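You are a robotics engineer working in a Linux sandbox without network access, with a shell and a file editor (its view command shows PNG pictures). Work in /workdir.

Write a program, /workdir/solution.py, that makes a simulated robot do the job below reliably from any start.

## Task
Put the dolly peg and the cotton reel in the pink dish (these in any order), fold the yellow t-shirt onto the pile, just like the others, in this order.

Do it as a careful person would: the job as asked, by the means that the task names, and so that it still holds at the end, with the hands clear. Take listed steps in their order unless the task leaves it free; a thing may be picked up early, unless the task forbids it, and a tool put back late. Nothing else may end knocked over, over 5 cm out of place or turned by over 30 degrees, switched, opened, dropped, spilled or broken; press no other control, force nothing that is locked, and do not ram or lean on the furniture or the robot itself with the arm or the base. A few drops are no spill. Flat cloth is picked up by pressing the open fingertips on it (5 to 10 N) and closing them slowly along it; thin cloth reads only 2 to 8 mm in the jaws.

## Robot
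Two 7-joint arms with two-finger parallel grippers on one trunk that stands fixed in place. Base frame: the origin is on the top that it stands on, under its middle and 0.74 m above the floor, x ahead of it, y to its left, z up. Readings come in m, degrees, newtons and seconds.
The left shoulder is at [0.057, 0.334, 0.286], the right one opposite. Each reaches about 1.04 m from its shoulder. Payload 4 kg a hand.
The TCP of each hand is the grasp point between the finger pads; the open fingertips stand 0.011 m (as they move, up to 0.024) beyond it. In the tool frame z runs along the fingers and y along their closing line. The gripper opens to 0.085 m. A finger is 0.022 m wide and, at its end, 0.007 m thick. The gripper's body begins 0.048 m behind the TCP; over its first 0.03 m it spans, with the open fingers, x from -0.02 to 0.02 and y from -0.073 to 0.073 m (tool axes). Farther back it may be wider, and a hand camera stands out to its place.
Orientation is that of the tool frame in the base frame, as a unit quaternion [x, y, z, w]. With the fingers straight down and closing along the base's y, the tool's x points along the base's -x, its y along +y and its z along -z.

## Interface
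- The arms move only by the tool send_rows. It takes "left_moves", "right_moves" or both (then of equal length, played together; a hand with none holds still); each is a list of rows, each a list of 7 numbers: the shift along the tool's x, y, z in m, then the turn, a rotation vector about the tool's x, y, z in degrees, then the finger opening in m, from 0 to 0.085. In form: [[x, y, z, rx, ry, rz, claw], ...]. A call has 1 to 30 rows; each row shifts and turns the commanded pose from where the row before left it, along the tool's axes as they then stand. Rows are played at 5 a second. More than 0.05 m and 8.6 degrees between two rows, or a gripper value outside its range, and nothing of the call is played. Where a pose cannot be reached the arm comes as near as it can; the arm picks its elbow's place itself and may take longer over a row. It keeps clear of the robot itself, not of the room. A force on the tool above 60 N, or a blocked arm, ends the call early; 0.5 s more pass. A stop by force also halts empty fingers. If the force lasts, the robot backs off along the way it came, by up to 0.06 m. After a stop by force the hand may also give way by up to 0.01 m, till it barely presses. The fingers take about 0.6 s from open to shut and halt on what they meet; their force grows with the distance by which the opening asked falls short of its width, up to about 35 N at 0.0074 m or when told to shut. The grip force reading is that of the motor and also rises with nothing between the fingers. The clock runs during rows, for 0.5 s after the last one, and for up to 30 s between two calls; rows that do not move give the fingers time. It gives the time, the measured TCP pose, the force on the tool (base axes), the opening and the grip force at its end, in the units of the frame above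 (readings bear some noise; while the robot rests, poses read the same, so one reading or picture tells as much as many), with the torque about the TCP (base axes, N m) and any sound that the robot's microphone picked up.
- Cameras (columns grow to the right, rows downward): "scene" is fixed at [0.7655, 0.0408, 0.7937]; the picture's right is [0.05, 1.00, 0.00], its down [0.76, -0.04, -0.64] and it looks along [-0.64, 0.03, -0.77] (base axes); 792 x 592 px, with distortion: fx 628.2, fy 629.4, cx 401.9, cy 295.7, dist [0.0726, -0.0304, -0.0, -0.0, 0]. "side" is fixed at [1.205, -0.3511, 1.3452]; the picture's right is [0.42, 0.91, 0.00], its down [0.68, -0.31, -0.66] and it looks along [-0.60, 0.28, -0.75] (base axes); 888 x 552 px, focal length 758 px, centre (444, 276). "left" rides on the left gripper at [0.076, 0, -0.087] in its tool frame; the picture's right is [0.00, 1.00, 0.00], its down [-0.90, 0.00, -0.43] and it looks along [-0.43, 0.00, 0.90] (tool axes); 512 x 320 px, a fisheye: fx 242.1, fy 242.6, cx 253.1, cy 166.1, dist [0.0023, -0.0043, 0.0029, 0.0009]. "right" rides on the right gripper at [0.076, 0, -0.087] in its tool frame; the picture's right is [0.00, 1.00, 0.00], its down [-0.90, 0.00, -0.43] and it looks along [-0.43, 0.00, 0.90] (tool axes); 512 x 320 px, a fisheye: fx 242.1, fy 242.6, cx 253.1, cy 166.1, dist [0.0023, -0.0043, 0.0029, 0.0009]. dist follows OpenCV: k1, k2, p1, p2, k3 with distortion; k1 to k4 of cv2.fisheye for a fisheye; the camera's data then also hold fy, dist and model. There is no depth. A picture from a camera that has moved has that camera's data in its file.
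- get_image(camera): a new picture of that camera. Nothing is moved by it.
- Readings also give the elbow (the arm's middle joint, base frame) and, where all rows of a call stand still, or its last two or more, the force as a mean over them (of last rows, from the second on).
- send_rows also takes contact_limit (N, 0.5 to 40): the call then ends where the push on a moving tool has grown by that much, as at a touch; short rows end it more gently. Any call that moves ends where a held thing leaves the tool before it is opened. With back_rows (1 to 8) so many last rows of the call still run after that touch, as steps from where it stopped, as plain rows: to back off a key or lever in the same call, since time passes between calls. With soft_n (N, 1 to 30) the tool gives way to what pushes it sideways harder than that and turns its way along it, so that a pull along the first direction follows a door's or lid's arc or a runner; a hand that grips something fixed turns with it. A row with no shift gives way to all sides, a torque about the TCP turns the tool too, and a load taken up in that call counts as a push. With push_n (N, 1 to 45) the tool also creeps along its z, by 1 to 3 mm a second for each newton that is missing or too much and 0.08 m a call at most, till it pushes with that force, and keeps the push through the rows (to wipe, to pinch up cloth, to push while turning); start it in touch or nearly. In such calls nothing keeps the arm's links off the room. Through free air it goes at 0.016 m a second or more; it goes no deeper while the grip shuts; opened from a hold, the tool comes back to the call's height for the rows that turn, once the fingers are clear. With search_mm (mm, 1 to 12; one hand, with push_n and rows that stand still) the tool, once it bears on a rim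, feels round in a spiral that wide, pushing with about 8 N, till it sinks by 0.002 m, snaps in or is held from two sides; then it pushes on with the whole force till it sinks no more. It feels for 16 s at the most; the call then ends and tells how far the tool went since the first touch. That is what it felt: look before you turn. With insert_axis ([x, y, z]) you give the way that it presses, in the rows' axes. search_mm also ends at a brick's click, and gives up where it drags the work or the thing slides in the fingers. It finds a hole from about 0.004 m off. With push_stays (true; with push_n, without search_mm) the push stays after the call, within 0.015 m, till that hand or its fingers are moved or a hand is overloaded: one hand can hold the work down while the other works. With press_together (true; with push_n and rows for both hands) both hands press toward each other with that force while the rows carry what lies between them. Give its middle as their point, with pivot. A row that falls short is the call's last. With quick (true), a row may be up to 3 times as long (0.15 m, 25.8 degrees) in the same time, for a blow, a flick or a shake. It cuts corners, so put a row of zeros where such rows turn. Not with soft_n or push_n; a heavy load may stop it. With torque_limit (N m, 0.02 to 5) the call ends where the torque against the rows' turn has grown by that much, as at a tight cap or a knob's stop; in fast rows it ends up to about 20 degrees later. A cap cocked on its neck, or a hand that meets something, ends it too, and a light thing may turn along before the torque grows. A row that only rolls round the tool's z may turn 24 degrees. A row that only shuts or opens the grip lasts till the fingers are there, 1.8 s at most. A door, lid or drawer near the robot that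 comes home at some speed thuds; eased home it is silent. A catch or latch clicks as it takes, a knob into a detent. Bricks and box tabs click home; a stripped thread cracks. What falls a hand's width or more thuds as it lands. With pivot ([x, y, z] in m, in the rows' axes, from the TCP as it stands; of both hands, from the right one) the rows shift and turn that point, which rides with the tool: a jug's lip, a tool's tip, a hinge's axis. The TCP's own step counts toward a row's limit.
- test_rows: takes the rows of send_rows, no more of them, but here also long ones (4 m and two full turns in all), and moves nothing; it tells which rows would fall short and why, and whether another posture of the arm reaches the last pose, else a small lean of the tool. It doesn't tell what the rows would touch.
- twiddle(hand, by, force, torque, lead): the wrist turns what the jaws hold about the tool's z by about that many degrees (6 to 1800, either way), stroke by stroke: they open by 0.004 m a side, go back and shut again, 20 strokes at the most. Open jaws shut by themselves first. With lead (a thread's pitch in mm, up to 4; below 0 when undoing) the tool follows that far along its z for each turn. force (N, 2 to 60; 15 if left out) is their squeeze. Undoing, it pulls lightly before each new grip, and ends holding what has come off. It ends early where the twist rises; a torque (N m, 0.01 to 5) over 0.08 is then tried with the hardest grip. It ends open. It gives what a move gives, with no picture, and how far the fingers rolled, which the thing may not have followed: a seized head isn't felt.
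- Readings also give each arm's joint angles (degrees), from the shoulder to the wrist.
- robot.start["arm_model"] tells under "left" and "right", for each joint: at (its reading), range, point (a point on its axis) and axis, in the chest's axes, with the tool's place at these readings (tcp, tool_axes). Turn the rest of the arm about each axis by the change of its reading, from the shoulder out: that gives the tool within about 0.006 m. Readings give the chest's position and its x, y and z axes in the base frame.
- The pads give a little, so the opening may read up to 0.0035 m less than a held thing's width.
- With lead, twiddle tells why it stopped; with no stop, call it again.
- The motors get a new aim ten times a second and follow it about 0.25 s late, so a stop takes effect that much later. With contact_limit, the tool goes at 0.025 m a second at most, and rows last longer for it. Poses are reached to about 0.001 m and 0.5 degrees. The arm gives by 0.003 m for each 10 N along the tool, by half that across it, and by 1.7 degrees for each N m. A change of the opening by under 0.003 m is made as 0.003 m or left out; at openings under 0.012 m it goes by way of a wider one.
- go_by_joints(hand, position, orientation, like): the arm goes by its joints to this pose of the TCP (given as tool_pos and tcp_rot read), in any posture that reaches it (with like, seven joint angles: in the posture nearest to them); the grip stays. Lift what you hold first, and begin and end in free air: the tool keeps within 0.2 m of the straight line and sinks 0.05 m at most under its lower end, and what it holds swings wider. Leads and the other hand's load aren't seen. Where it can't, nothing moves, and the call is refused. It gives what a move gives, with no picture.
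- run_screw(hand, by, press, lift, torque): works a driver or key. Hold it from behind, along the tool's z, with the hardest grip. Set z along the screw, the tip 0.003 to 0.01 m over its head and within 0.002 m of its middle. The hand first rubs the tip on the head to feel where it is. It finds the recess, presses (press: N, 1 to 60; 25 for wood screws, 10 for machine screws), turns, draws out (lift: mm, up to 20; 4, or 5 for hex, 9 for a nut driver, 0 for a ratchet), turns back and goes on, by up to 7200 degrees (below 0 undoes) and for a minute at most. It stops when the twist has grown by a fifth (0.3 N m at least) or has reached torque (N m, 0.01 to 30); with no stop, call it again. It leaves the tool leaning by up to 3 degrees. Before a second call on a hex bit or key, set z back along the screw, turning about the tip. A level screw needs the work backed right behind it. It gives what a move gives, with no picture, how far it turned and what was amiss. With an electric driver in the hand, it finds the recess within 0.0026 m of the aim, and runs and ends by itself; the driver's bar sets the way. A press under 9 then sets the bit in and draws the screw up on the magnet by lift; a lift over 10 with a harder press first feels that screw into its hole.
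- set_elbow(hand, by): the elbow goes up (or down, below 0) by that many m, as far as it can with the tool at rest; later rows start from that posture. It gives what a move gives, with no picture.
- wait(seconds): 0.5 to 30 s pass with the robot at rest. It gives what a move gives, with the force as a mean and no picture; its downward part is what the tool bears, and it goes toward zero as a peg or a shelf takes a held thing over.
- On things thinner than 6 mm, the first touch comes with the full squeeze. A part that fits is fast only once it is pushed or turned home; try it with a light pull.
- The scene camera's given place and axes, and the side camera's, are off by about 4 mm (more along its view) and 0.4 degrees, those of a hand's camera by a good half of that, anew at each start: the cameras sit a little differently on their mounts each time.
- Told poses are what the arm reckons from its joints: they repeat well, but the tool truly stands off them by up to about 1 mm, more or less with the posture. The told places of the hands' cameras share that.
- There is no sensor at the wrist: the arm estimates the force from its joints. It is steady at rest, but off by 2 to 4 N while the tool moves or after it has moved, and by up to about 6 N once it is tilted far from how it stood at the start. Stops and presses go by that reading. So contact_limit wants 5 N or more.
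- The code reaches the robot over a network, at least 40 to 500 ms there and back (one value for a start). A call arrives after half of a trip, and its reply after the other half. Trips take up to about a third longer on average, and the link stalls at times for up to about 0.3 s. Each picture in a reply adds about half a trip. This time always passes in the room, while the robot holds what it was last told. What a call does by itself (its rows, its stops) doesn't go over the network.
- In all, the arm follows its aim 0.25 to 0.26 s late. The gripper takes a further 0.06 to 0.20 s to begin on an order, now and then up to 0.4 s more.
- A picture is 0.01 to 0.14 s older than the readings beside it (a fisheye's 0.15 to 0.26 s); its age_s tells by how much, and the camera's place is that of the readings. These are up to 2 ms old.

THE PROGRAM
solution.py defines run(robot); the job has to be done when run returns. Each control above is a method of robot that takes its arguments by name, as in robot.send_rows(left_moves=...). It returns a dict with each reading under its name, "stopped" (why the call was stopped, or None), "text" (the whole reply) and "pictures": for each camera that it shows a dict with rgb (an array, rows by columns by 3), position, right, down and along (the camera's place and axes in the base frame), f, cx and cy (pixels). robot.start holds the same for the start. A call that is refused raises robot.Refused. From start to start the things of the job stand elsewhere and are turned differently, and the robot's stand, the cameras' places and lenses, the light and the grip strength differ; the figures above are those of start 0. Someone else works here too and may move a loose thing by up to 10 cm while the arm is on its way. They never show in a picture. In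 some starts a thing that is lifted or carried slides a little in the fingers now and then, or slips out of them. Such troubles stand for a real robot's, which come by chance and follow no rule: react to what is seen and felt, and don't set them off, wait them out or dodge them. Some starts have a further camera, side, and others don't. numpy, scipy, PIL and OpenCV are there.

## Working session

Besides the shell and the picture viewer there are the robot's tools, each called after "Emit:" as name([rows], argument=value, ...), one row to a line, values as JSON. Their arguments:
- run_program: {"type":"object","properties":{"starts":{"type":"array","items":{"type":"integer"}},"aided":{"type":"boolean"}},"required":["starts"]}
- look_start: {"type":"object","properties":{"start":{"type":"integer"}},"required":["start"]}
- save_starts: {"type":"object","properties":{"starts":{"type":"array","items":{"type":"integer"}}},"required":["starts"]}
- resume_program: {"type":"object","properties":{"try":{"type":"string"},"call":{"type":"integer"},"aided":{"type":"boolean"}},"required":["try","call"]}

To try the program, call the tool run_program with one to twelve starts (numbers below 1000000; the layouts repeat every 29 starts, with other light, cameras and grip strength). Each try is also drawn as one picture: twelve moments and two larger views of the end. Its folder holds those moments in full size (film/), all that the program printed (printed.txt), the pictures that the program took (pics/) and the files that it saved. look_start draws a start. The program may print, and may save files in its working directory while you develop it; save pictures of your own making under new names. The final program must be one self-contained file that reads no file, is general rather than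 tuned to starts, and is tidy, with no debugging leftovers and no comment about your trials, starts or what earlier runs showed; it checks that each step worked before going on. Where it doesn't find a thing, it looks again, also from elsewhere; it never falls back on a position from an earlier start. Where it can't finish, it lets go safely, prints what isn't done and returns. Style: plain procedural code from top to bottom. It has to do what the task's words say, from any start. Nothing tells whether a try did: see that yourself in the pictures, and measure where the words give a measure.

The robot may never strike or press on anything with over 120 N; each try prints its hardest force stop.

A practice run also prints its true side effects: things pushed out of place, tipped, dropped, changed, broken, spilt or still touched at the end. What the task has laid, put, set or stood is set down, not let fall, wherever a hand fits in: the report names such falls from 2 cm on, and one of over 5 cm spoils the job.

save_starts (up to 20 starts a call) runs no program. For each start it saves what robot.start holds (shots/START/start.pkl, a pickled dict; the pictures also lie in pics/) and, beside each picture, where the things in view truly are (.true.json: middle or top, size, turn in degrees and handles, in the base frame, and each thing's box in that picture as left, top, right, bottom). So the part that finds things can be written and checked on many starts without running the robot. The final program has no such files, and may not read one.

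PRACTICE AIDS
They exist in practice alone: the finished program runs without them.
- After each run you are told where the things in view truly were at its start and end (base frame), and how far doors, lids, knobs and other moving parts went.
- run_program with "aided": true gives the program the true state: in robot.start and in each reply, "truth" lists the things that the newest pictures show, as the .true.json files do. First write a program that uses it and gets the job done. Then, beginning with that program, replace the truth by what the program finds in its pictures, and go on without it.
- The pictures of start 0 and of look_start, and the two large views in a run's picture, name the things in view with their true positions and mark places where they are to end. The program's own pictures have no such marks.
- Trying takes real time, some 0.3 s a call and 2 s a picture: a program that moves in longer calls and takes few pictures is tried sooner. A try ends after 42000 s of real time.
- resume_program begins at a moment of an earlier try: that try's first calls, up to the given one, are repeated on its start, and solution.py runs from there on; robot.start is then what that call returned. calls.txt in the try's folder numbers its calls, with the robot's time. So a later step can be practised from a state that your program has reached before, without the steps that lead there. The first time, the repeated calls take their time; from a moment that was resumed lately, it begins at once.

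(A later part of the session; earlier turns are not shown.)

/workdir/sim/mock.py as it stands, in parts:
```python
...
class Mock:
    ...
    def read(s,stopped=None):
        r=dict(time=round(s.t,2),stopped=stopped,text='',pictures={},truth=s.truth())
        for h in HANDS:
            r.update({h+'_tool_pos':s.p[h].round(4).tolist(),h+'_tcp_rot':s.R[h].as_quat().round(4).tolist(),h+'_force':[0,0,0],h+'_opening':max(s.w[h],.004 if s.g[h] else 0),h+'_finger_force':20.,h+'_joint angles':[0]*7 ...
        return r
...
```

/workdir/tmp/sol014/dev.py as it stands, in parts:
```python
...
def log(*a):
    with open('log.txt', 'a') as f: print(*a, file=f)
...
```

Emit:
run_program(starts=[0,1,2,3,4,5,6,7,10,11,13,22], aided=true)

```text
start 0: the program ran to its end; ended at 490 s after 198 calls; force stops 0; side effects: child tee is still touched; picture: runs/014_start0/film.png
truly, at the start (base frame, m): dolly peg middle [0.262, 0.011, 0.008], turned -147.0 degrees; dolly dish top [0.196, -0.175, 0.004], turned 81.0 degrees; cotton reel middle [0.456, -0.14, 0.021], turned 151.0 degrees; yellow t-shirt middle [0.195, 0.216, 0.03], its own corners (two of the hem, then the upper outer ends) [[0.231, 0.226, 0.002], [0.255, 0.173, 0.002], [0.25, 0.214, 0.023], [0.167, 0.197, 0.001]], the middle of its top edge [0.203, 0.144, 0.003], 21% lying open; pink dish middle [0.196, -0.175, 0.018], turned 81.0 degrees; folded teal t-shirt middle [0.263, 0.537, 0.031], turned 88.0 degrees; folded red t-shirt middle [0.264, 0.548, 0.01], turned 85.0 degrees
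truly, at the end (base frame, m): dolly peg middle [0.228, -0.392, 0.012], turned 168.0 degrees; dolly dish top [0.225, -0.374, 0.004], turned 80.0 degrees; cotton reel middle [0.203, -0.35, 0.025], turned -159.0 degrees; yellow t-shirt middle [0.352, 0.044, 0.1], its own corners (two of the hem, then the upper outer ends) [[0.337, -0.124, 0.2], [0.337, -0.146, 0.038], [0.474, 0.119, 0.007], [0.354, 0.024, 0.125]], the middle of its top edge [0.358, 0.147, 0.194], 24% lying open; pink dish middle [0.225, -0.374, 0.018], turned 80.0 degrees; folded teal t-shirt middle [0.263, 0.537, 0.031], turned 88.0 degrees
                 ~~~~~~~~~~~~~~~^^^^^^^^^^^^^^^^^^^^^^^^^^^^^^^^^^^^^^^^^^^^^^^^^^^^^^^^^^^^^^^^^^^^^^^^^^^
  File "solution.py", line 1366, in call
    if _time.time() - _T0 > V.get('limit', 7000): raise TimeoutError
                                                  ^^^^^^^^^^^^^^^^^^
TimeoutError

start 1: the program ran to its end; ended at 474 s after 207 calls; force stops 0; side effects: child tee is still touched; picture: runs/014_start1/film.png
truly, at the start (base frame, m): dolly peg middle [0.364, 0.21, 0.008], turned 56.0 degrees; dolly dish top [0.239, -0.111, 0.004], turned -123.0 degrees; cotton reel middle [0.396, -0.108, 0.021], turned -3.0 degrees; yellow t-shirt middle [0.241, 0.323, 0.03], its own corners (two of the hem, then the upper outer ends) [[0.277, 0.321, 0.002], [0.284, 0.263, 0.002], [0.292, 0.304, 0.023], [0.208, 0.313, 0.001]], the middle of its top edge [0.226, 0.252, 0.003], 21% lying open; pink dish middle [0.239, -0.111, 0.018], turned -123.0 degrees
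truly, at the end (base frame, m): dolly peg middle [0.334, -0.335, 0.012], turned -4.0 degrees; dolly dish top [0.327, -0.323, 0.004], turned -93.0 degrees; cotton reel middle [0.301, -0.297, 0.025], turned 51.0 degrees; yellow t-shirt middle [0.268, 0.023, 0.006], its own corners (two of the hem, then the upper outer ends) [[0.215, -0.198, 0.006], [0.355, -0.189, 0.003], [0.466, 0.112, 0.001], [0.283, 0.147, 0.005]], the middle of its top edge [0.24, 0.215, 0.002], 69% lying open; pink dish middle [0.327, -0.323, 0.018], turned -93.0 degrees
                 ~~~~~~~~~~~~~~~^^^^^^^^^^^^^^^^^^^^^^^^^^^^^^^^^^^^^^^^^^^^^^^^^^^^^^^^^^^^^^^^^^^^^^^^^^^
  File "solution.py", line 1366, in call
    if _time.time() - _T0 > V.get('limit', 7000): raise TimeoutError
                                                  ^^^^^^^^^^^^^^^^^^
TimeoutError

start 2: the program ran to its end; ended at 510 s after 202 calls; force stops 0; side effects: child tee is still touched; picture: runs/014_start2/film.png
truly, at the start (base frame, m): dolly peg middle [0.332, -0.478, 0.008], turned -92.0 degrees; dolly dish top [0.116, -0.61, 0.004], turned 77.0 degrees; cotton reel middle [0.255, -0.532, 0.021], turned 122.0 degrees; yellow t-shirt middle [0.233, -0.248, 0.03], its own corners (two of the hem, then the upper outer ends) [[0.267, -0.262, 0.002], [0.254, -0.319, 0.002], [0.275, -0.283, 0.023], [0.199, -0.245, 0.001]], the middle of its top edge [0.195, -0.309, 0.003], 21% lying open; folded teal t-shirt middle [0.288, -0.005, 0.031], turned 121.0 degrees; folded red t-shirt middle [0.286, 0.006, 0.01], turned 118.0 degrees; pink dish middle [0.116, -0.61, 0.018], turned 77.0 degrees
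truly, at the end (base frame, m): dolly peg middle [0.132, -0.785, 0.012], turned -15.0 degrees; dolly dish top [0.126, -0.767, 0.004], turned 77.0 degrees; cotton reel middle [0.107, -0.749, 0.025], turned 47.0 degrees; yellow t-shirt middle [0.311, -0.386, 0.008], its own corners (two of the hem, then the upper outer ends) [[0.284, -0.157, 0.008], [0.35, -0.183, 0.016], [0.328, -0.491, 0.041], [0.341, -0.493, 0.005]], the middle of its top edge [0.301, -0.573, 0.002], 55% lying open; folded teal t-shirt middle [0.288, -0.005, 0.031], turned 121.0 degrees; folded red t-shirt middle [0.286, 0.006, 0.01], turned 118.0 degrees
 note(robot.send_rows(**rows, **options))["stopped"]
                    ~~~~~~~~~~~~~~~^^^^^^^^^^^^^^^^^^^
  File "solution.py", line 1366, in call
    if _time.time() - _T0 > V.get('limit', 7000): raise TimeoutError
                                                  ^^^^^^^^^^^^^^^^^^
TimeoutError

start 3: the program ran to its end; ended at 545 s after 248 calls; force stops 0; side effects: dolly dish is still touched; picture: runs/014_start3/film.png
truly, at the start (base frame, m): dolly peg middle [0.228, -0.098, 0.008], turned -114.0 degrees; dolly dish top [0.008, -0.162, 0.004], turned 85.0 degrees; cotton reel middle [0.383, 0.076, 0.021], turned 2.0 degrees; yellow t-shirt middle [0.123, 0.164, 0.03], its own corners (two of the hem, then the upper outer ends) [[0.158, 0.177, 0.002], [0.187, 0.126, 0.002], [0.178, 0.167, 0.023], [0.097, 0.142, 0.001]], the middle of its top edge [0.138, 0.093, 0.003], 21% lying open
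truly, at the end (base frame, m): dolly peg middle [-0.002, -0.169, 0.015], turned -9.0 degrees; dolly dish top [-0.003, -0.151, 0.006], turned 79.0 degrees; cotton reel middle [-0.031, -0.121, 0.026], turned 59.0 degrees; yellow t-shirt middle [0.259, 0.032, 0.013], its own corners (two of the hem, then the upper outer ends) [[0.319, 0.129, 0.016], [0.25, 0.113, 0.011], [0.251, 0.074, 0.004], [0.276, 0.054, 0.028]], the middle of its top edge [0.253, 0.134, 0.002], 27% lying open; pink dish middle [-0.002, -0.15, 0.02], turned 79.0 degrees
 note(robot.send_rows(**rows, **options))["stopped"]
                    ~~~~~~~~~~~~~~~^^^^^^^^^^^^^^^^^^^
  File "solution.py", line 1366, in call
    if _time.time() - _T0 > V.get('limit', 7000): raise TimeoutError
                                                  ^^^^^^^^^^^^^^^^^^
TimeoutError

start 4: the program ran to its end; ended at 498 s after 203 calls; force stops 0; side effects: child tee is still touched; picture: runs/014_start4/film.png
truly, at the start (base frame, m): dolly peg middle [0.356, -0.562, 0.008], turned -73.0 degrees; dolly dish top [0.164, -0.517, 0.004], turned 106.0 degrees; cotton reel middle [0.418, -0.512, 0.021], turned -90.0 degrees; yellow t-shirt middle [0.274, -0.351, 0.03], its own corners (two of the hem, then the upper outer ends) [[0.31, -0.354, 0.002], [0.314, -0.413, 0.002], [0.324, -0.372, 0.023], [0.24, -0.359, 0.001]], the middle of its top edge [0.255, -0.42, 0.003], 21% lying open; folded teal t-shirt middle [0.239, -0.029, 0.031], turned 103.0 degrees; folded red t-shirt middle [0.237, -0.027, 0.01], turned 101.0 degrees; pink dish middle [0.164, -0.517, 0.018], turned 106.0 degrees
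truly, at the end (base frame, m): dolly peg middle [0.161, -0.778, 0.012], turned 12.0 degrees; dolly dish top [0.173, -0.796, 0.004], turned 107.0 degrees; cotton reel middle [0.188, -0.812, 0.025], turned -115.0 degrees; yellow t-shirt middle [0.366, -0.408, 0.126], its own corners (two of the hem, then the upper outer ends) [[0.337, -0.362, 0.127], [0.352, -0.49, 0.203], [0.31, -0.403, 0.078], [0.376, -0.257, 0.202]], the middle of its top edge [0.301, -0.324, 0.042], 22% lying open; folded teal t-shirt middle [0.239, -0.029, 0.031], turned 103.0 degrees; folded red t-shirt middle [0.237, -0.027, 0.01], turned 101.0 degrees; pink dish middle [0.173, -0.796, 0.018], turned 107.0 degrees
                 ~~~~~~~~~~~~~~~^^^^^^^^^^^^^^^^^^^^^^^^^^^^^^^^^^^^^^^^^^^^^^^^^^^^^^^^^^^^^^^^^^^^^^^^^^^
  File "solution.py", line 1366, in call
    if _time.time() - _T0 > V.get('limit', 7000): raise TimeoutError
                                                  ^^^^^^^^^^^^^^^^^^
TimeoutError

start 5: the program ran to its end; ended at 495 s after 251 calls; force stops 0; side effects: none; picture: runs/014_start5/film.png
truly, at the start (base frame, m): dolly peg middle [0.273, -0.037, 0.008], turned -178.0 degrees; dolly dish top [0.184, -0.187, 0.004], turned 55.0 degrees; cotton reel middle [0.198, 0.028, 0.021], turned 69.0 degrees; yellow t-shirt middle [0.16, 0.196, 0.03], its own corners (two of the hem, then the upper outer ends) [[0.195, 0.206, 0.002], [0.221, 0.153, 0.002], [0.215, 0.194, 0.023], [0.132, 0.176, 0.001]], the middle of its top edge [0.169, 0.124, 0.003], 21% lying open; folded teal t-shirt middle [0.294, 0.516, 0.031], turned 76.0 degrees; folded red t-shirt middle [0.298, 0.526, 0.01], turned 74.0 degrees; pink dish middle [0.184, -0.187, 0.018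], turned 55.0 degrees
truly, at the end (base frame, m): dolly peg middle [0.181, -0.198, 0.012], turned 145.0 degrees; dolly dish top [0.18, -0.181, 0.004], turned 54.0 degrees; cotton reel middle [0.136, -0.153, 0.025], turned 19.0 degrees; yellow t-shirt middle [0.314, 0.495, 0.055], its own corners (two of the hem, then the upper outer ends) [[0.232, 0.52, 0.063], [0.25, 0.567, 0.069], [0.278, 0.458, 0.056], [0.321, 0.498, 0.054]], the middle of its top edge [0.255, 0.544, 0.054], 28% lying open
Done.

start 6: the program ran to its end; ended at 520 s after 194 calls; force stops 0; side effects: child tee is still touched; picture: runs/014_start6/film.png
truly, at the start (base frame, m): dolly peg middle [0.35, -0.181, 0.008], turned -3.0 degrees; dolly dish top [0.173, -0.025, 0.004], turned 75.0 degrees; cotton reel middle [0.337, -0.053, 0.021], turned -52.0 degrees; yellow t-shirt middle [0.229, 0.139, 0.03], its own corners (two of the hem, then the upper outer ends) [[0.262, 0.155, 0.002], [0.296, 0.107, 0.002], [0.284, 0.147, 0.023], [0.205, 0.115, 0.001]], the middle of its top edge [0.25, 0.07, 0.003], 21% lying open; pink dish middle [0.173, -0.025, 0.018], turned 75.0 degrees; folded teal t-shirt middle [0.258, 0.537, 0.031], turned 96.0 degrees
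truly, at the end (base frame, m): dolly peg middle [0.364, -0.363, 0.012], turned 9.0 degrees; dolly dish top [0.349, -0.348, 0.004], turned 102.0 degrees; cotton reel middle [0.322, -0.33, 0.025], turned 19.0 degrees; yellow t-shirt middle [0.33, 0.199, 0.057], its own corners (two of the hem, then the upper outer ends) [[0.357, 0.008, 0.002], [0.249, 0.114, 0.009], [0.287, 0.282, 0.117], [0.292, 0.106, 0.024]], the middle of its top edge [0.296, 0.273, 0.157], 25% lying open; folded teal t-shirt middle [0.258, 0.537, 0.031], turned 96.0 degrees; folded red t-shirt middle [0.255, 0.542, 0.01], turned 94.0 degrees; pink dish middle [0.349, -0.348, 0.018], turned 102.0 degrees
                 ~~~~~~~~~~~~~~~^^^^^^^^^^^^^^^^^^^^^^^^^^^^^^^^^^^^^^^^^^^^^^^^^^^^^^^^^^^^^^^^^^^^^^^^^^^
  File "solution.py", line 1366, in call
    if _time.time() - _T0 > V.get('limit', 7000): raise TimeoutError
                                                  ^^^^^^^^^^^^^^^^^^
TimeoutError

start 7: the program ran to its end; ended at 504 s after 202 calls; force stops 0; side effects: child tee is still touched; picture: runs/014_start7/film.png
truly, at the start (base frame, m): dolly peg middle [0.385, -0.119, 0.008], turned 137.0 degrees; dolly dish top [0.232, -0.152, 0.004], turned -23.0 degrees; cotton reel middle [0.438, -0.032, 0.021], turned 32.0 degrees; yellow t-shirt middle [0.272, 0.126, 0.03], its own corners (two of the hem, then the upper outer ends) [[0.306, 0.114, 0.002], [0.297, 0.056, 0.002], [0.316, 0.093, 0.023], [0.237, 0.125, 0.001]], the middle of its top edge [0.238, 0.062, 0.003], 21% lying open; pink dish middle [0.232, -0.152, 0.018], turned -23.0 degrees; folded teal t-shirt middle [0.316, 0.405, 0.031], turned 83.0 degrees; folded red t-shirt middle [0.318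, 0.419, 0.01], turned 80.0 degrees
truly, at the end (base frame, m): dolly peg middle [0.279, -0.389, 0.012], turned -127.0 degrees; dolly dish top [0.3, -0.392, 0.004], turned -28.0 degrees; cotton reel middle [0.334, -0.378, 0.025], turned 28.0 degrees; yellow t-shirt middle [0.311, 0.011, 0.007], its own corners (two of the hem, then the upper outer ends) [[0.272, -0.205, 0.015], [0.355, -0.175, 0.024], [0.32, 0.111, 0.031], [0.365, 0.141, 0.011]], the middle of its top edge [0.289, 0.204, 0.002], 51% lying open; pink dish middle [0.3, -0.392, 0.018], turned -28.0 degrees
                 ~~~~~~~~~~~~~~~^^^^^^^^^^^^^^^^^^^^^^^^^^^^^^^^^^^^^^^^^^^^^^^^^^^^^^^^^^^^^^^^^^^^^^^^^^^
  File "solution.py", line 1366, in call
    if _time.time() - _T0 > V.get('limit', 7000): raise TimeoutError
                                                  ^^^^^^^^^^^^^^^^^^
TimeoutError

start 10: the program ran to its end; ended at 490 s after 183 calls; force stops 0; side effects: child tee is still touched; picture: runs/014_start10/film.png
truly, at the start (base frame, m): dolly peg middle [0.215, 0.386, 0.008], turned 4.0 degrees; dolly dish top [0.203, 0.555, 0.004], turned -119.0 degrees; cotton reel middle [0.02, 0.546, 0.021], turned -80.0 degrees; yellow t-shirt middle [0.207, 0.194, 0.03], its own corners (two of the hem, then the upper outer ends) [[0.171, 0.204, 0.002], [0.178, 0.262, 0.002], [0.161, 0.224, 0.023], [0.241, 0.196, 0.001]], the middle of its top edge [0.237, 0.26, 0.003], 21% lying open; folded teal t-shirt middle [0.224, -0.053, 0.031], turned -92.0 degrees; folded red t-shirt middle [0.223, -0.064, 0.01], turned -95.0 degrees; pink dish middle [0.203, 0.555, 0.018], turned -119.0 degrees
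truly, at the end (base frame, m): dolly peg middle [0.262, 0.708, 0.012], turned -1.0 degrees; dolly dish top [0.25, 0.73, 0.004], turned -90.0 degrees; cotton reel middle [0.22, 0.753, 0.025], turned -50.0 degrees; yellow t-shirt middle [0.245, 0.352, 0.008], its own corners (two of the hem, then the upper outer ends) [[0.157, 0.147, 0.02], [0.367, 0.148, 0.002], [0.491, 0.417, 0.007], [0.074, 0.49, 0.013]], the middle of its top edge [0.263, 0.536, 0.002], 82% lying open; folded teal t-shirt middle [0.224, -0.053, 0.031], turned -92.0 degrees; folded red t-shirt middle [0.223, -0.064, 0.01], turned -95.0 degrees; pink dish middle [0.25, 0.73, 0.018], turned -90.0 degrees
res'][best[1]]; cv2.imwrite(name + '_cam.png', p['rgb'][..., ::-1])
        ~~~~~~~~~~~~~~~^^^^^^^^^^^^^^^^
  File "solution.py", line 1366, in call
    if _time.time() - _T0 > V.get('limit', 7000): raise TimeoutError
                                                  ^^^^^^^^^^^^^^^^^^
TimeoutError

start 11: the program ran to its end; ended at 508 s after 176 calls; force stops 0; side effects: child tee is still touched; picture: runs/014_start11/film.png
truly, at the start (base frame, m): dolly peg middle [0.075, 0.591, 0.008], turned 163.0 degrees; dolly dish top [0.231, 0.674, 0.004], turned -104.0 degrees; cotton reel middle [0.01, 0.532, 0.021], turned 93.0 degrees; yellow t-shirt middle [0.244, 0.286, 0.03], its own corners (two of the hem, then the upper outer ends) [[0.208, 0.28, 0.002], [0.189, 0.335, 0.002], [0.19, 0.294, 0.023], [0.274, 0.302, 0.001]], the middle of its top edge [0.244, 0.358, 0.003], 21% lying open; folded teal t-shirt middle [0.233, 0.045, 0.031], turned -77.0 degrees; folded red t-shirt middle [0.235, 0.043, 0.01], turned -80.0 degrees; pink dish middle [0.231, 0.674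, 0.018], turned -104.0 degrees
truly, at the end (base frame, m): dolly peg middle [0.226, 0.783, 0.012], turned 167.0 degrees; dolly dish top [0.226, 0.803, 0.004], turned -103.0 degrees; cotton reel middle [0.199, 0.832, 0.025], turned 97.0 degrees; yellow t-shirt middle [0.256, 0.409, 0.012], its own corners (two of the hem, then the upper outer ends) [[0.403, 0.542, 0.002], [0.415, 0.259, 0.007], [0.187, 0.236, 0.005], [0.183, 0.579, 0.011]], the middle of its top edge [0.29, 0.412, 0.011], 52% lying open; folded teal t-shirt middle [0.233, 0.045, 0.031], turned -77.0 degrees; folded red t-shirt middle [0.235, 0.043, 0.01], turned -80.0 degrees; pink dish middle [0.226, 0.803, 0.018], turned -103.0 degrees
 note(robot.send_rows(**rows, **options))["stopped"]
                    ~~~~~~~~~~~~~~~^^^^^^^^^^^^^^^^^^^
  File "solution.py", line 1366, in call
    if _time.time() - _T0 > V.get('limit', 7000): raise TimeoutError
                                                  ^^^^^^^^^^^^^^^^^^
TimeoutError

start 13: the program ran to its end; ended at 480 s after 216 calls; force stops 1, the hardest at 79 N; side effects: none; picture: runs/014_start13/film.png
truly, at the start (base frame, m): dolly peg middle [0.356, -0.163, 0.008], turned -58.0 degrees; dolly dish top [0.225, -0.389, 0.004], turned 121.0 degrees; cotton reel middle [0.376, -0.356, 0.021], turned 53.0 degrees; yellow t-shirt middle [0.234, 0.029, 0.03], its own corners (two of the hem, then the upper outer ends) [[0.271, 0.026, 0.002], [0.276, -0.032, 0.002], [0.285, 0.009, 0.023], [0.201, 0.02, 0.001]], the middle of its top edge [0.218, -0.042, 0.003], 21% lying open; pink dish middle [0.225, -0.389, 0.018], turned 121.0 degrees
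truly, at the end (base frame, m): dolly peg middle [0.213, -0.478, 0.012], turned 32.0 degrees; dolly dish top [0.223, -0.492, 0.004], turned 120.0 degrees; cotton reel middle [0.264, -0.497, 0.025], turned 22.0 degrees; yellow t-shirt middle [0.276, -0.1, 0.006], its own corners (two of the hem, then the upper outer ends) [[0.222, -0.313, 0.007], [0.362, -0.334, 0.002], [0.49, -0.028, 0.001], [0.285, 0.032, 0.006]], the middle of its top edge [0.259, 0.09, 0.002], 70% lying open; folded teal t-shirt middle [0.303, 0.274, 0.031], turned 76.0 degrees; folded red t-shirt middle [0.308, 0.283, 0.01], turned 73.0 degrees
                 ~~~~~~~~~~~~~~~^^^^^^^^^^^^^^^^^^^^^^^^^^^^^^^^^^^^^^^^^^^^^^^^^^^^^^^^^^^^^^^^^^^^^^^^^^^
  File "solution.py", line 1366, in call
    if _time.time() - _T0 > V.get('limit', 7000): raise TimeoutError
                                                  ^^^^^^^^^^^^^^^^^^
TimeoutError

start 22: the program ran to its end; ended at 499 s after 224 calls; force stops 0; side effects: child tee is still touched; picture: runs/014_start22/film.png
truly, at the start (base frame, m): dolly peg middle [0.2, -0.17, 0.008], turned 52.0 degrees; dolly dish top [0.366, 0.003, 0.004], turned -108.0 degrees; cotton reel middle [0.384, -0.172, 0.021], turned -170.0 degrees; yellow t-shirt middle [0.264, 0.256, 0.03], its own corners (two of the hem, then the upper outer ends) [[0.301, 0.257, 0.002], [0.312, 0.2, 0.002], [0.317, 0.241, 0.023], [0.232, 0.244, 0.001]], the middle of its top edge [0.255, 0.184, 0.003], 21% lying open; pink dish middle [0.366, 0.003, 0.018], turned -108.0 degrees
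truly, at the end (base frame, m): dolly peg middle [0.385, -0.372, 0.012], turned 10.0 degrees; dolly dish top [0.376, -0.354, 0.004], turned -78.0 degrees; cotton reel middle [0.349, -0.337, 0.025], turned -100.0 degrees; yellow t-shirt middle [0.355, 0.007, 0.135], its own corners (two of the hem, then the upper outer ends) [[0.393, 0.139, 0.161], [0.401, 0.123, 0.149], [0.408, -0.128, 0.034], [0.363, -0.115, 0.05]], the middle of its top edge [0.308, -0.137, 0.185], 23% lying open; pink dish middle [0.376, -0.354, 0.018], turned -78.0 degrees
                 ~~~~~~~~~~~~~~~^^^^^^^^^^^^^^^^^^^^^^^^^^^^^^^^^^^^^^^^^^^^^^^^^^^^^^^^^^^^^^^^^^^^^^^^^^^
  File "solution.py", line 1366, in call
    if _time.time() - _T0 > V.get('limit', 7000): raise TimeoutError
                                                  ^^^^^^^^^^^^^^^^^^
TimeoutError
```

```bash
cd /workdir/runs; for n in 0 1 2 3 4 5 6 7 10 11 13 22; do echo "== $n"; awk '/^[0-9]+ t=/{n=$1;if($2!="t=0.0")t=$2;r=$3} /^(SHOW|LOOK|AGAIN|END|spots)/||/STOP/{s=$0; sub(/\{.*/,"",s); if (s !~ /SHOW (down|laid|over)/) print n,t,r,substr(s,1,110)}' 014_start$n/log.txt; done
```

```text
== 0
23 t=46.8 real=202       STOP stopped in row 1 (right hand): the force on the tool changed by as much as was asked; the commanded
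82 t=159.2 real=1464 SHOW trail 0.257 
92 t=189.4 real=2196 SHOW trail 0.366 
103 t=218.1 real=2946 SHOW side 1 0.70 0.09 0.290 
103 t=218.1 real=2946 LOOK whole 0.59 up 0 edge 0.212 -0.071 [0.215 0.101 0.125 0.377] -141.0
121 t=265.0 real=4219 SHOW side 1 0.74 0.12 0.315 
121 t=265.0 real=4219 SHOW side -1 0.47 0.13 0.313 
121 t=265.0 real=4219 LOOK whole 0.69 up 0 edge 0.089 0.011 [0.223 0.091 0.05  0.355] -104.0
136 t=301.2 real=5220 SHOW side 1 0.61 0.12 0.255 
136 t=301.2 real=5220 LOOK whole 0.51 up 0 edge 0.083 -0.035 [0.205 0.111 0.134 0.356] -132.0
151 t=340.1 real=6142 SHOW side 1 0.68 0.12 0.284 
151 t=340.1 real=6142 LOOK whole 0.61 up 0 edge 0.121 -0.030 [0.225 0.089 0.079 0.333] -117.0
166 t=379.3 real=7142 SHOW side 1 0.69 0.05 0.231 
166 t=379.3 real=7142 SHOW side -1 0.44 0.65 0.239 
166 t=379.3 real=7142 LOOK whole 0.49 up 0 edge 0.072 -0.032 [0.216 0.094 0.137 0.311] -133.0
169 t=397.6 real=7655       STOP stopped in row 17 (left hand): the held thing left the tool; the commanded pose is now the measured
175 t=409.2 real=8006 SHOW side 1 0.34 0.46 0.217 
183 t=436.2 real=8871 SHOW trail 0.253 
195 t=472.2 real=9836 SHOW trail 0.224 
== 1
80 t=141.6 real=1456 SHOW trail 0.179 
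90 t=168.5 real=2250 SHOW trail 0.298 
100 t=194.0 real=2965 SHOW side -1 0.50 0.97 0.279 
107 t=213.2 real=3521 SHOW trail 0.327 
117 t=236.7 real=4117 SHOW trail 0.226 
129 t=261.3 real=4829 SHOW side 1 0.57 0.55 0.287 
129 t=261.3 real=4829 SHOW side -1 0.55 0.45 0.229 
137 t=280.6 real=5368 SHOW trail 0.303 
148 t=313.7 real=6170 SHOW trail 0.327 
161 t=346.1 real=7026 SHOW side 1 0.51 0.91 0.276 
161 t=346.1 real=7026 SHOW side -1 0.51 0.91 0.276 
161 t=346.1 real=7026 SHOW tee 0.91 
176 t=385.8 real=7979 SHOW side 1 0.67 0.00 0.211 
176 t=385.8 real=7979 SHOW side -1 0.43 1.00 0.239 
176 t=385.8 real=7979 LOOK whole 0.70 up 0 edge 0.060 0.047 [0.218 0.126 0.13  0.317] -89.0
190 t=418.7 real=9120 SHOW side 1 0.75 0.02 0.320 
190 t=418.7 real=9120 SHOW side -1 0.49 0.74 0.320 
190 t=418.7 real=9120 LOOK whole 0.87 up 0 edge 0.092 0.044 [0.221 0.091 0.139 0.4  ] -99.00000000000001
205 t=458.2 real=10262 SHOW side 1 0.72 0.02 0.296 
205 t=458.2 real=10262 SHOW side -1 0.47 0.66 0.296 
205 t=458.2 real=10262 LOOK whole 0.88 up 1 edge 0.083 0.065 [0.22  0.099 0.145 0.385] -93.0
== 2
75 t=142.3 real=1341 SHOW trail 0.225 
86 t=178.2 real=2208 SHOW trail 0.348 
95 t=202.2 real=2823 SHOW side 1 0.40 0.67 0.219 
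95 t=202.2 real=2823 SHOW side -1 0.70 0.14 0.309 
95 t=202.2 real=2823 LOOK whole 0.72 up 0 edge 0.208 -0.042 [0.223 0.09  0.128 0.384] 146.0
107 t=239.0 real=3861 SHOW side 1 0.52 0.59 0.316 
107 t=239.0 real=3861 SHOW side -1 0.73 0.03 0.315 
107 t=239.0 real=3861 LOOK whole 0.86 up 1 edge 0.096 0.048 [0.214 0.085 0.129 0.389] 99.00000000000001
119 t=275.4 real=4765 SHOW side 1 0.46 1.00 0.288 
119 t=275.4 real=4765 SHOW side -1 0.71 0.09 0.287 
119 t=275.4 real=4765 LOOK whole 0.85 up 0 edge 0.100 0.042 [0.214 0.089 0.153 0.37 ] 99.00000000000001
131 t=308.1 real=5521 SHOW side 1 0.52 0.64 0.310 
131 t=308.1 real=5521 SHOW side -1 0.67 0.06 0.310 
131 t=308.1 real=5521 LOOK whole 0.90 up 1 edge 0.098 0.064 [0.209 0.089 0.138 0.391] 95.0
143 t=341.2 real=6323 SHOW side 1 0.50 0.98 0.280 
143 t=341.2 real=6323 SHOW side -1 0.69 0.14 0.277 
143 t=341.2 real=6323 LOOK whole 0.84 up 0 edge 0.100 0.048 [0.212 0.088 0.153 0.358] 99.00000000000001
155 t=375.3 real=7079 SHOW side 1 0.50 0.65 0.300 
155 t=375.3 real=7079 SHOW side -1 0.66 0.01 0.300 
155 t=375.3 real=7079 LOOK whole 0.88 up 1 edge 0.097 0.059 [0.213 0.095 0.136 0.385] 95.0
167 t=409.1 real=7853 SHOW side 1 0.47 0.97 0.272 
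167 t=409.1 real=7853 SHOW side -1 0.72 0.13 0.271 
167 t=409.1 real=7853 LOOK whole 0.81 up 0 edge 0.092 0.035 [0.223 0.09  0.152 0.351] 97.00000000000001
179 t=446.9 real=8973 SHOW side 1 0.49 0.62 0.297 
179 t=446.9 real=8973 SHOW side -1 0.67 0.10 0.297 
179 t=446.9 real=8973 LOOK whole 0.84 up 1 edge 0.101 0.038 [0.214 0.093 0.144 0.382] 99.00000000000001
192 t=482.8 real=9932 SHOW side 1 0.50 0.98 0.289 
192 t=482.8 real=9932 SHOW side -1 0.68 0.02 0.289 
192 t=482.8 real=9932 LOOK whole 0.90 up 0 edge 0.087 0.077 [0.213 0.097 0.149 0.378] 93.0
201 t=505.5 real=10492 SHOW folded 0.196 0.405 0.97 
== 3
49 t=93.1 real=440       STOP stopped in row 1 (right hand): the force on the tool changed by as much as was asked; the commanded
86 t=174.6 real=1488 SHOW trail 0.256 
96 t=203.8 real=2260 SHOW trail 0.296 
107 t=225.8 real=2929 SHOW side 1 0.57 0.05 0.275 
107 t=225.8 real=2929 SHOW side -1 0.33 1.00 0.263 
107 t=225.8 real=2929 LOOK whole 0.67 up 1 edge 0.237 -0.042 [0.208 0.122 0.117 0.381] -138.99999999999997
122 t=263.4 real=3814 SHOW side 1 0.66 0.38 0.252 
122 t=263.4 real=3814 SHOW side -1 0.48 0.92 0.255 
122 t=263.4 real=3814 LOOK whole 0.73 up 0 edge 0.103 -0.007 [0.217 0.086 0.185 0.336] -104.0
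138 t=300.4 real=4642 SHOW side 1 0.67 0.03 0.307 
138 t=300.4 real=4642 SHOW side -1 0.47 0.59 0.308 
138 t=300.4 real=4642 LOOK whole 0.90 up 1 edge 0.082 0.070 [0.206 0.087 0.144 0.388] -92.0
157 t=342.6 real=5645 SHOW side 1 0.65 0.69 0.300 
157 t=342.6 real=5645 SHOW side -1 0.47 0.76 0.302 
157 t=342.6 real=5645 LOOK whole 0.73 up 0 edge 0.057 0.025 [0.229 0.086 0.185 0.383] -95.0
173 t=378.2 real=6460 SHOW side 1 0.69 0.08 0.301 
173 t=378.2 real=6460 SHOW side -1 0.47 0.71 0.304 
173 t=378.2 real=6460 LOOK whole 0.85 up 0 edge 0.059 0.070 [0.221 0.098 0.143 0.389] -89.0
189 t=413.0 real=7242 SHOW side 1 0.62 0.33 0.311 
189 t=413.0 real=7242 SHOW side -1 0.46 0.79 0.312 
189 t=413.0 real=7242 LOOK whole 0.85 up 0 edge 0.089 0.047 [0.211 0.086 0.156 0.392] -95.0
204 t=447.7 real=7974 SHOW side 1 0.61 0.00 0.294 
204 t=447.7 real=7974 SHOW side -1 0.43 1.00 0.294 
204 t=447.7 real=7974 LOOK whole 0.92 up 1 edge 0.098 0.077 [0.189 0.096 0.126 0.383] -93.0
220 t=477.4 real=8913 SHOW side 1 0.67 0.11 0.319 
220 t=477.4 real=8913 SHOW side -1 0.47 0.70 0.319 
220 t=477.4 real=8913 LOOK whole 0.87 up 0 edge 0.082 0.056 [0.218 0.095 0.138 0.404] -95.0
233 t=504.6 real=9727 SHOW folded 0.186 0.418 0.98 
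== 4
18 t=38.1 real=151       STOP stopped in row 2 (right hand): the force on the tool changed by as much as was asked; the commanded
66 t=106.4 real=503       STOP stopped in row 1 (right hand): the force on the tool changed by as much as was asked; the commanded
100 t=177.2 real=1562 SHOW trail 0.224 
110 t=204.3 real=2301 SHOW trail 0.275 
121 t=232.1 real=3106 SHOW side 1 0.56 0.83 0.281 
121 t=232.1 real=3106 SHOW side -1 0.51 0.89 0.280 
121 t=232.1 real=3106 SHOW tee 0.84 
128 t=254.9 real=3677 SHOW trail 0.278 
139 t=294.7 real=4451 SHOW trail 0.356 
149 t=331.5 real=5360 SHOW side 1 0.73 0.08 0.273 
149 t=331.5 real=5360 SHOW side -1 0.44 0.45 0.222 
156 t=351.0 real=5778 SHOW trail 0.389 
165 t=380.4 real=6446 SHOW side 1 0.50 1.00 0.280 
165 t=380.4 real=6446 SHOW tee 0.92 
173 t=404.9 real=6990 SHOW trail 0.332 
182 t=430.2 real=7588 SHOW side 1 0.43 0.99 0.298 
190 t=457.3 real=8266 SHOW trail 0.342 
200 t=484.1 real=9563 SHOW trail 0.201 
== 5
97 t=166.9 real=1485 SHOW trail 0.255 
107 t=195.1 real=2259 SHOW trail 0.337 
118 t=219.3 real=2848 SHOW side 1 0.75 0.10 0.286 
118 t=219.3 real=2848 LOOK whole 0.63 up 0 edge 0.216 -0.056 [0.218 0.094 0.137 0.369] -144.0
132 t=253.3 real=3721 SHOW side 1 0.71 0.09 0.272 
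132 t=253.3 real=3721 SHOW side -1 0.46 0.37 0.272 
132 t=253.3 real=3721 LOOK whole 0.76 up 0 edge 0.097 0.009 [0.219 0.104 0.137 0.363] -106.0
146 t=291.3 real=4700 SHOW side 1 0.70 0.12 0.279 
146 t=291.3 real=4700 SHOW side -1 0.47 1.00 0.282 
146 t=291.3 real=4700 LOOK whole 0.86 up 1 edge 0.090 0.058 [0.225 0.097 0.159 0.368] -95.0
163 t=325.2 real=5408 SHOW side 1 0.70 0.08 0.303 
163 t=325.2 real=5408 SHOW side -1 0.47 0.62 0.302 
163 t=325.2 real=5408 LOOK whole 0.88 up 0 edge 0.079 0.067 [0.218 0.098 0.146 0.392] -92.0
174 t=344.2 real=5834 SHOW folded 0.183 0.416 0.97 
201 t=400.7 real=6445 SHOW folded 0.187 0.201 0.98 
201 t=400.7 real=6445 spots [-0.071 -0.078  0.073 -0.079] 0.18682020406521027 0.20120208078070223
207 t=415.5 real=6982 SHOW lifted 1462 1862 
216 t=427.1 real=7171 SHOW folded 0.186 0.203 0.99 
216 t=427.1 real=7171 spots [-0.066 -0.072  0.072 -0.077] 0.1861890866178377 0.20288721351718714
222 t=441.5 real=7693 SHOW lifted 705 1861 
232 t=453.8 real=7934 SHOW folded 0.191 0.201 0.96 
232 t=453.8 real=7934 spots [-0.072 -0.062  0.078 -0.077] 0.19116099548849266 0.201101611635219
238 t=469.2 real=8766 SHOW lifted 0 1902 
250 t=492.7 real=9686 SHOW end 0.194 0.209 0.87 
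250 t=492.7 real=9686 END [ 0.002  0.003  0.025 -0.01 ] -6.8011093139648855
== 6
80 t=184.3 real=1619 SHOW trail 0.257 
90 t=216.2 real=2510 SHOW trail 0.326 
101 t=248.1 real=3367 SHOW side 1 0.71 0.06 0.304 
101 t=248.1 real=3367 SHOW side -1 0.41 1.00 0.316 
101 t=248.1 real=3367 LOOK whole 0.71 up 1 edge 0.235 -0.039 [0.222 0.096 0.122 0.383] -137.0
115 t=293.8 real=4486 SHOW side 1 0.59 0.00 0.251 
115 t=293.8 real=4486 SHOW side -1 0.46 0.64 0.251 
115 t=293.8 real=4486 LOOK whole 0.83 up 0 edge 0.086 0.069 [0.213 0.124 0.139 0.365] -93.0
126 t=323.8 real=5296 SHOW folded 0.186 0.392 0.97 
139 t=366.1 real=5986 SHOW folded 0.187 0.188 0.97 
139 t=366.1 real=5986 spots [-0.071 -0.06   0.072 -0.067] 0.18707558024897764 0.1881891113314924
145 t=380.3 real=6574 SHOW lifted 542 1872 
154 t=396.1 real=6909 SHOW folded 0.192 0.182 0.97 
154 t=396.1 real=6909 AGAIN
169 t=438.8 real=7798 SHOW trail 0.288 
179 t=472.1 real=9133 SHOW trail 0.227 
190 t=500.2 real=10152 SHOW side 1 0.48 0.76 0.215 
190 t=500.2 real=10152 SHOW side -1 0.56 0.70 0.235 
== 7
82 t=158.5 real=1468 SHOW trail 0.205 
92 t=186.9 real=2417 SHOW trail 0.292 
103 t=216.6 real=3314 SHOW side 1 0.62 0.91 0.284 
103 t=216.6 real=3314 SHOW side -1 0.41 0.97 0.267 
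103 t=216.6 real=3314 LOOK whole 0.58 up 0 edge 0.156 -0.038 [0.225 0.088 0.162 0.365] -140.99999999999997
117 t=253.8 real=4231 SHOW side 1 0.76 0.12 0.257 
117 t=253.8 real=4231 SHOW side -1 0.46 0.33 0.258 
117 t=253.8 real=4231 LOOK whole 0.70 up 0 edge 0.107 -0.015 [0.221 0.094 0.128 0.334] -111.0
131 t=295.4 real=5321 SHOW side 1 0.71 0.36 0.247 
131 t=295.4 real=5321 SHOW side -1 0.49 1.00 0.259 
131 t=295.4 real=5321 LOOK whole 0.77 up 1 edge 0.091 0.020 [0.227 0.092 0.186 0.335] -99.00000000000001
146 t=334.4 real=6201 SHOW side 1 0.72 0.03 0.288 
146 t=334.4 real=6201 SHOW side -1 0.47 1.00 0.291 
146 t=334.4 real=6201 LOOK whole 0.83 up 0 edge 0.080 0.052 [0.22  0.097 0.155 0.378] -95.0
160 t=375.9 real=7175 SHOW side 1 0.68 0.46 0.256 
160 t=375.9 real=7175 SHOW side -1 0.48 1.00 0.259 
160 t=375.9 real=7175 LOOK whole 0.76 up 1 edge 0.089 0.020 [0.227 0.091 0.187 0.344] -99.00000000000001
175 t=420.7 real=8247 SHOW side 1 0.66 0.76 0.257 
175 t=420.7 real=8247 SHOW side -1 0.45 1.00 0.260 
175 t=420.7 real=8247 LOOK whole 0.70 up 0 edge 0.091 -0.010 [0.225 0.085 0.207 0.341] -104.0
189 t=458.1 real=9558 SHOW side 1 0.70 0.03 0.281 
189 t=458.1 real=9558 SHOW side -1 0.46 1.00 0.284 
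189 t=458.1 real=9558 LOOK whole 0.83 up 0 edge 0.075 0.055 [0.216 0.101 0.141 0.372] -93.0
200 t=488.7 real=10428 SHOW folded 0.182 0.406 0.98 
== 10
80 t=166.3 real=1754 SHOW trail 0.236 
91 t=199.5 real=2532 SHOW trail 0.285 
100 t=229.6 real=3460 SHOW side -1 0.36 0.18 0.256 
108 t=257.4 real=4186 SHOW trail 0.343 
119 t=290.8 real=4941 SHOW trail 0.202 
129 t=323.7 real=5887 SHOW side 1 0.67 0.03 0.310 
129 t=323.7 real=5887 SHOW side -1 0.56 0.49 0.309 
129 t=323.7 real=5887 LOOK whole 0.67 up 0 edge 0.036 0.039 [0.228 0.085 0.079 0.357] -78.0
141 t=357.3 real=6701 SHOW side 1 0.77 0.02 0.272 
141 t=357.3 real=6701 SHOW side -1 0.54 0.16 0.272 
141 t=357.3 real=6701 LOOK whole 0.77 up 1 edge 0.046 0.060 [0.23  0.093 0.145 0.351] -92.0
153 t=392.1 real=7457 SHOW side 1 0.70 0.25 0.234 
153 t=392.1 real=7457 SHOW side -1 0.50 0.91 0.236 
153 t=392.1 real=7457 LOOK whole 0.72 up 0 edge 0.088 -0.010 [0.224 0.093 0.169 0.32 ] -102.0
167 t=431.0 real=8699 SHOW side 1 0.63 0.58 0.239 
167 t=431.0 real=8699 SHOW side -1 0.42 0.91 0.242 
167 t=431.0 real=8699 LOOK whole 0.66 up 0 edge 0.076 -0.023 [0.225 0.093 0.201 0.331] -110.0
179 t=467.6 real=9887 SHOW side 1 0.71 0.27 0.254 
179 t=467.6 real=9887 SHOW side -1 0.48 0.98 0.258 
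179 t=467.6 real=9887 LOOK whole 0.77 up 0 edge 0.104 -0.007 [0.221 0.09  0.167 0.339] -105.0
== 11
85 t=199.7 real=1643 SHOW trail 0.226 
96 t=235.7 real=2592 SHOW trail 0.255 
106 t=264.8 real=3323 SHOW side -1 0.49 0.73 0.264 
114 t=294.4 real=4170 SHOW trail 0.299 
124 t=327.6 real=5041 SHOW trail 0.172 
143 t=391.7 real=6968 SHOW trail 0.247 
153 t=429.5 real=7936 SHOW trail 0.233 
166 t=463.6 real=8964 SHOW side 1 0.53 0.83 0.255 
166 t=463.6 real=8964 SHOW side -1 0.66 0.23 0.274 
173 t=486.9 real=9713 SHOW trail 0.313 
== 13
42 t=67.1 real=312       STOP stopped in row 1 (right hand): the force on the tool changed by as much as was asked; the commanded
79 t=137.7 real=1389 SHOW trail 0.172 
80 t=140.2 real=1545       STOP stopped in row 4 (left hand): the force on the tool passed its limit at 79 N (the readings are from
89 t=165.7 real=2340 SHOW trail 0.287 
100 t=189.4 real=3062 SHOW side 1 0.71 0.13 0.308 
100 t=189.4 real=3062 SHOW side -1 0.44 0.49 0.276 
100 t=189.4 real=3062 LOOK whole 0.59 up 0 edge 0.124 -0.030 [0.224 0.089 0.125 0.381] -137.0
116 t=228.4 real=4168 SHOW side 1 0.69 0.01 0.291 
116 t=228.4 real=4168 SHOW side -1 0.47 0.38 0.291 
116 t=228.4 real=4168 LOOK whole 0.73 up 0 edge 0.050 0.022 [0.216 0.104 0.133 0.383] -95.0
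130 t=262.4 real=4989 SHOW side 1 0.69 0.01 0.305 
130 t=262.4 real=4989 SHOW side -1 0.49 0.60 0.305 
130 t=262.4 real=4989 LOOK whole 0.84 up 1 edge 0.095 0.036 [0.215 0.092 0.14  0.388] -99.00000000000001
146 t=303.5 real=6133 SHOW side 1 0.68 0.04 0.285 
146 t=303.5 real=6133 SHOW side -1 0.51 0.65 0.287 
146 t=303.5 real=6133 LOOK whole 0.78 up 0 edge 0.061 0.048 [0.216 0.1   0.147 0.377] -92.0
160 t=336.8 real=6871 SHOW side 1 0.68 0.09 0.285 
160 t=336.8 real=6871 SHOW side -1 0.47 0.51 0.285 
160 t=336.8 real=6871 LOOK whole 0.86 up 1 edge 0.089 0.056 [0.215 0.093 0.141 0.368] -95.0
175 t=373.9 real=7614 SHOW side 1 0.71 0.04 0.311 
175 t=373.9 real=7614 SHOW side -1 0.50 0.43 0.311 
175 t=373.9 real=7614 LOOK whole 0.84 up 0 edge 0.096 0.031 [0.218 0.094 0.138 0.394] -99.0
190 t=409.2 real=8417 SHOW side 1 0.71 0.08 0.292 
190 t=409.2 real=8417 SHOW side -1 0.50 0.35 0.292 
190 t=409.2 real=8417 LOOK whole 0.85 up 1 edge 0.093 0.047 [0.214 0.089 0.157 0.375] -99.00000000000001
204 t=445.3 real=9598 SHOW side 1 0.69 0.03 0.311 
204 t=445.3 real=9598 SHOW side -1 0.50 0.58 0.311 
204 t=445.3 real=9598 LOOK whole 0.87 up 0 edge 0.090 0.051 [0.214 0.091 0.139 0.393] -97.00000000000001
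== 22
83 t=152.6 real=1662 SHOW trail 0.235 
93 t=180.3 real=2467 SHOW trail 0.354 
105 t=211.5 real=3235 SHOW side 1 0.65 0.79 0.282 
105 t=211.5 real=3235 LOOK whole 0.55 up 0 edge 0.196 -0.057 [0.228 0.091 0.177 0.368] -146.0
119 t=246.8 real=4136 SHOW side 1 0.76 0.01 0.308 
119 t=246.8 real=4136 SHOW side -1 0.50 0.52 0.308 
119 t=246.8 real=4136 LOOK whole 0.79 up 0 edge 0.101 0.016 [0.221 0.092 0.12  0.382] -99.00000000000001
133 t=281.6 real=4929 SHOW side 1 0.72 0.06 0.309 
133 t=281.6 real=4929 SHOW side -1 0.47 0.88 0.309 
133 t=281.6 real=4929 LOOK whole 0.89 up 1 edge 0.078 0.070 [0.22  0.096 0.13  0.393] -92.0
148 t=319.3 real=5840 SHOW side 1 0.70 0.09 0.315 
148 t=319.3 real=5840 SHOW side -1 0.47 0.86 0.315 
148 t=319.3 real=5840 LOOK whole 0.89 up 0 edge 0.088 0.060 [0.219 0.095 0.134 0.398] -95.0
159 t=342.7 real=6376 SHOW folded 0.178 0.412 0.93 
174 t=379.7 real=6915 SHOW folded 0.183 0.201 0.97 
174 t=379.7 real=6915 spots [-0.071 -0.071  0.072 -0.076] 0.18254086013685916 0.20130074063736594
180 t=395.1 real=7517 SHOW lifted 0 1824 
192 t=421.4 real=8259 SHOW end 0.183 0.195 0.84 
192 t=421.4 real=8259 END [-0.006 -0.021  0.016 -0.002] -3.4540405273437873
192 t=421.4 real=8259 AGAIN
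211 t=459.1 real=9357 SHOW trail 0.156 
221 t=484.8 real=10137 SHOW trail 0.257 
```

```bash
cd /workdir/tmp; cat grid.py; ls ../runs/014_start2/ | grep ^v | tr '\n' ' '; python - <<'EOF'
import cv2,glob,re,numpy as np
rows=[]
for n in (2,13,7,3,0,10):
    L=open(f'/workdir/runs/014_start{n}/log.txt').read().split('\n')
    shows=[l for l in L if l.startswith('SHOW')]
    ims=[]
    for i,l in enumerate(shows):
        if l.startswith('SHOW side'):
            p=l.split()
            if float(p[3])>=0.56 and int(p[2])==(-1 if n==2 else 1):
                im=cv2.imread(f'/workdir/runs/014_start{n}/v{i+1:02d}_side_top.png')
                c=im[120:340,90:350].copy();cv2.putText(c,f'{n}/v{i+1}',(2,12),0,.45,(0,0,255),1);ims.append(c)
    ims=ims[:7]
    while len(ims)<7: ims.append(ims[0]*0)
    rows.append(np.hstack(ims))
cv2.imwrite('o.png',np.vstack(rows))
EOF
```

```text
import sys,glob,cv2,numpy as np
# grid.py batch out width starts tags
b,out,w=sys.argv[1],sys.argv[2],int(sys.argv[3]);starts=sys.argv[4].split(',');tags=sys.argv[5].split(',')
rows=[]
for s in starts:
    row=[]
    for t in tags:
        t,_,k=t.partition(':')
        f=sorted(glob.glob(f'/workdir/runs/{b}_start{s}/v*_{t}.png'));im=np.full((w,w,3),60,'u1')
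        if f and int(k or 0)<len(f):
            a=cv2.imread(f[int(k or 0)])
            if 'top' in t: m=int(a.shape[0]*.1);lab=a[-30:,:250].copy();a=a[m:-m,m:-m].copy();a[-30:,:250]=lab
            sc=w/max(a.shape[:2]);a=cv2.resize(a,None,fx=sc,fy=sc,interpolation=cv2.INTER_AREA)[:w,:w];im[:a.shape[0],:a.shape[1]]=a
        cv2.putText(im,s,(3,14),0,.5,(255,0,255),2);row.append(im)
    rows.append(np.hstack(row))
cv2.imwrite(out,np.vstack(rows))
v01_trail_cam.png v01_trail_top.png v02_trail_cam.png v02_trail_top.png v03_side_cam.png v03_side_top.png v04_side_top.png v05_laid_cam.png v06_down_cam.png v07_side_cam.png v07_side_top.png v08_side_top.png v09_laid_cam.png v10_down_cam.png v11_side_cam.png v11_side_top.png v12_side_top.png v13_laid_cam.png v14_down_cam.png v15_side_cam.png v15_side_top.png v16_side_top.png v17_laid_cam.png v18_down_cam.png v19_side_cam.png v19_side_top.png v20_side_top.png v21_laid_cam.png v22_down_cam.png v23_side_cam.png v23_side_top.png v24_side_top.png v25_laid_cam.png v26_down_cam.png v27_side_cam.png v27_side_top.png v28_side_top.png v29_laid_cam.png v30_down_cam.png v31_side_cam.png v31_side_top.png v32_side_top.png v33_laid_cam.png v34_down_cam.png v35_side_cam.png v35_side_top.png v36_side_top.png v37_down_cam.png v38_folded_cam.png v38_folded_top.png 
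```

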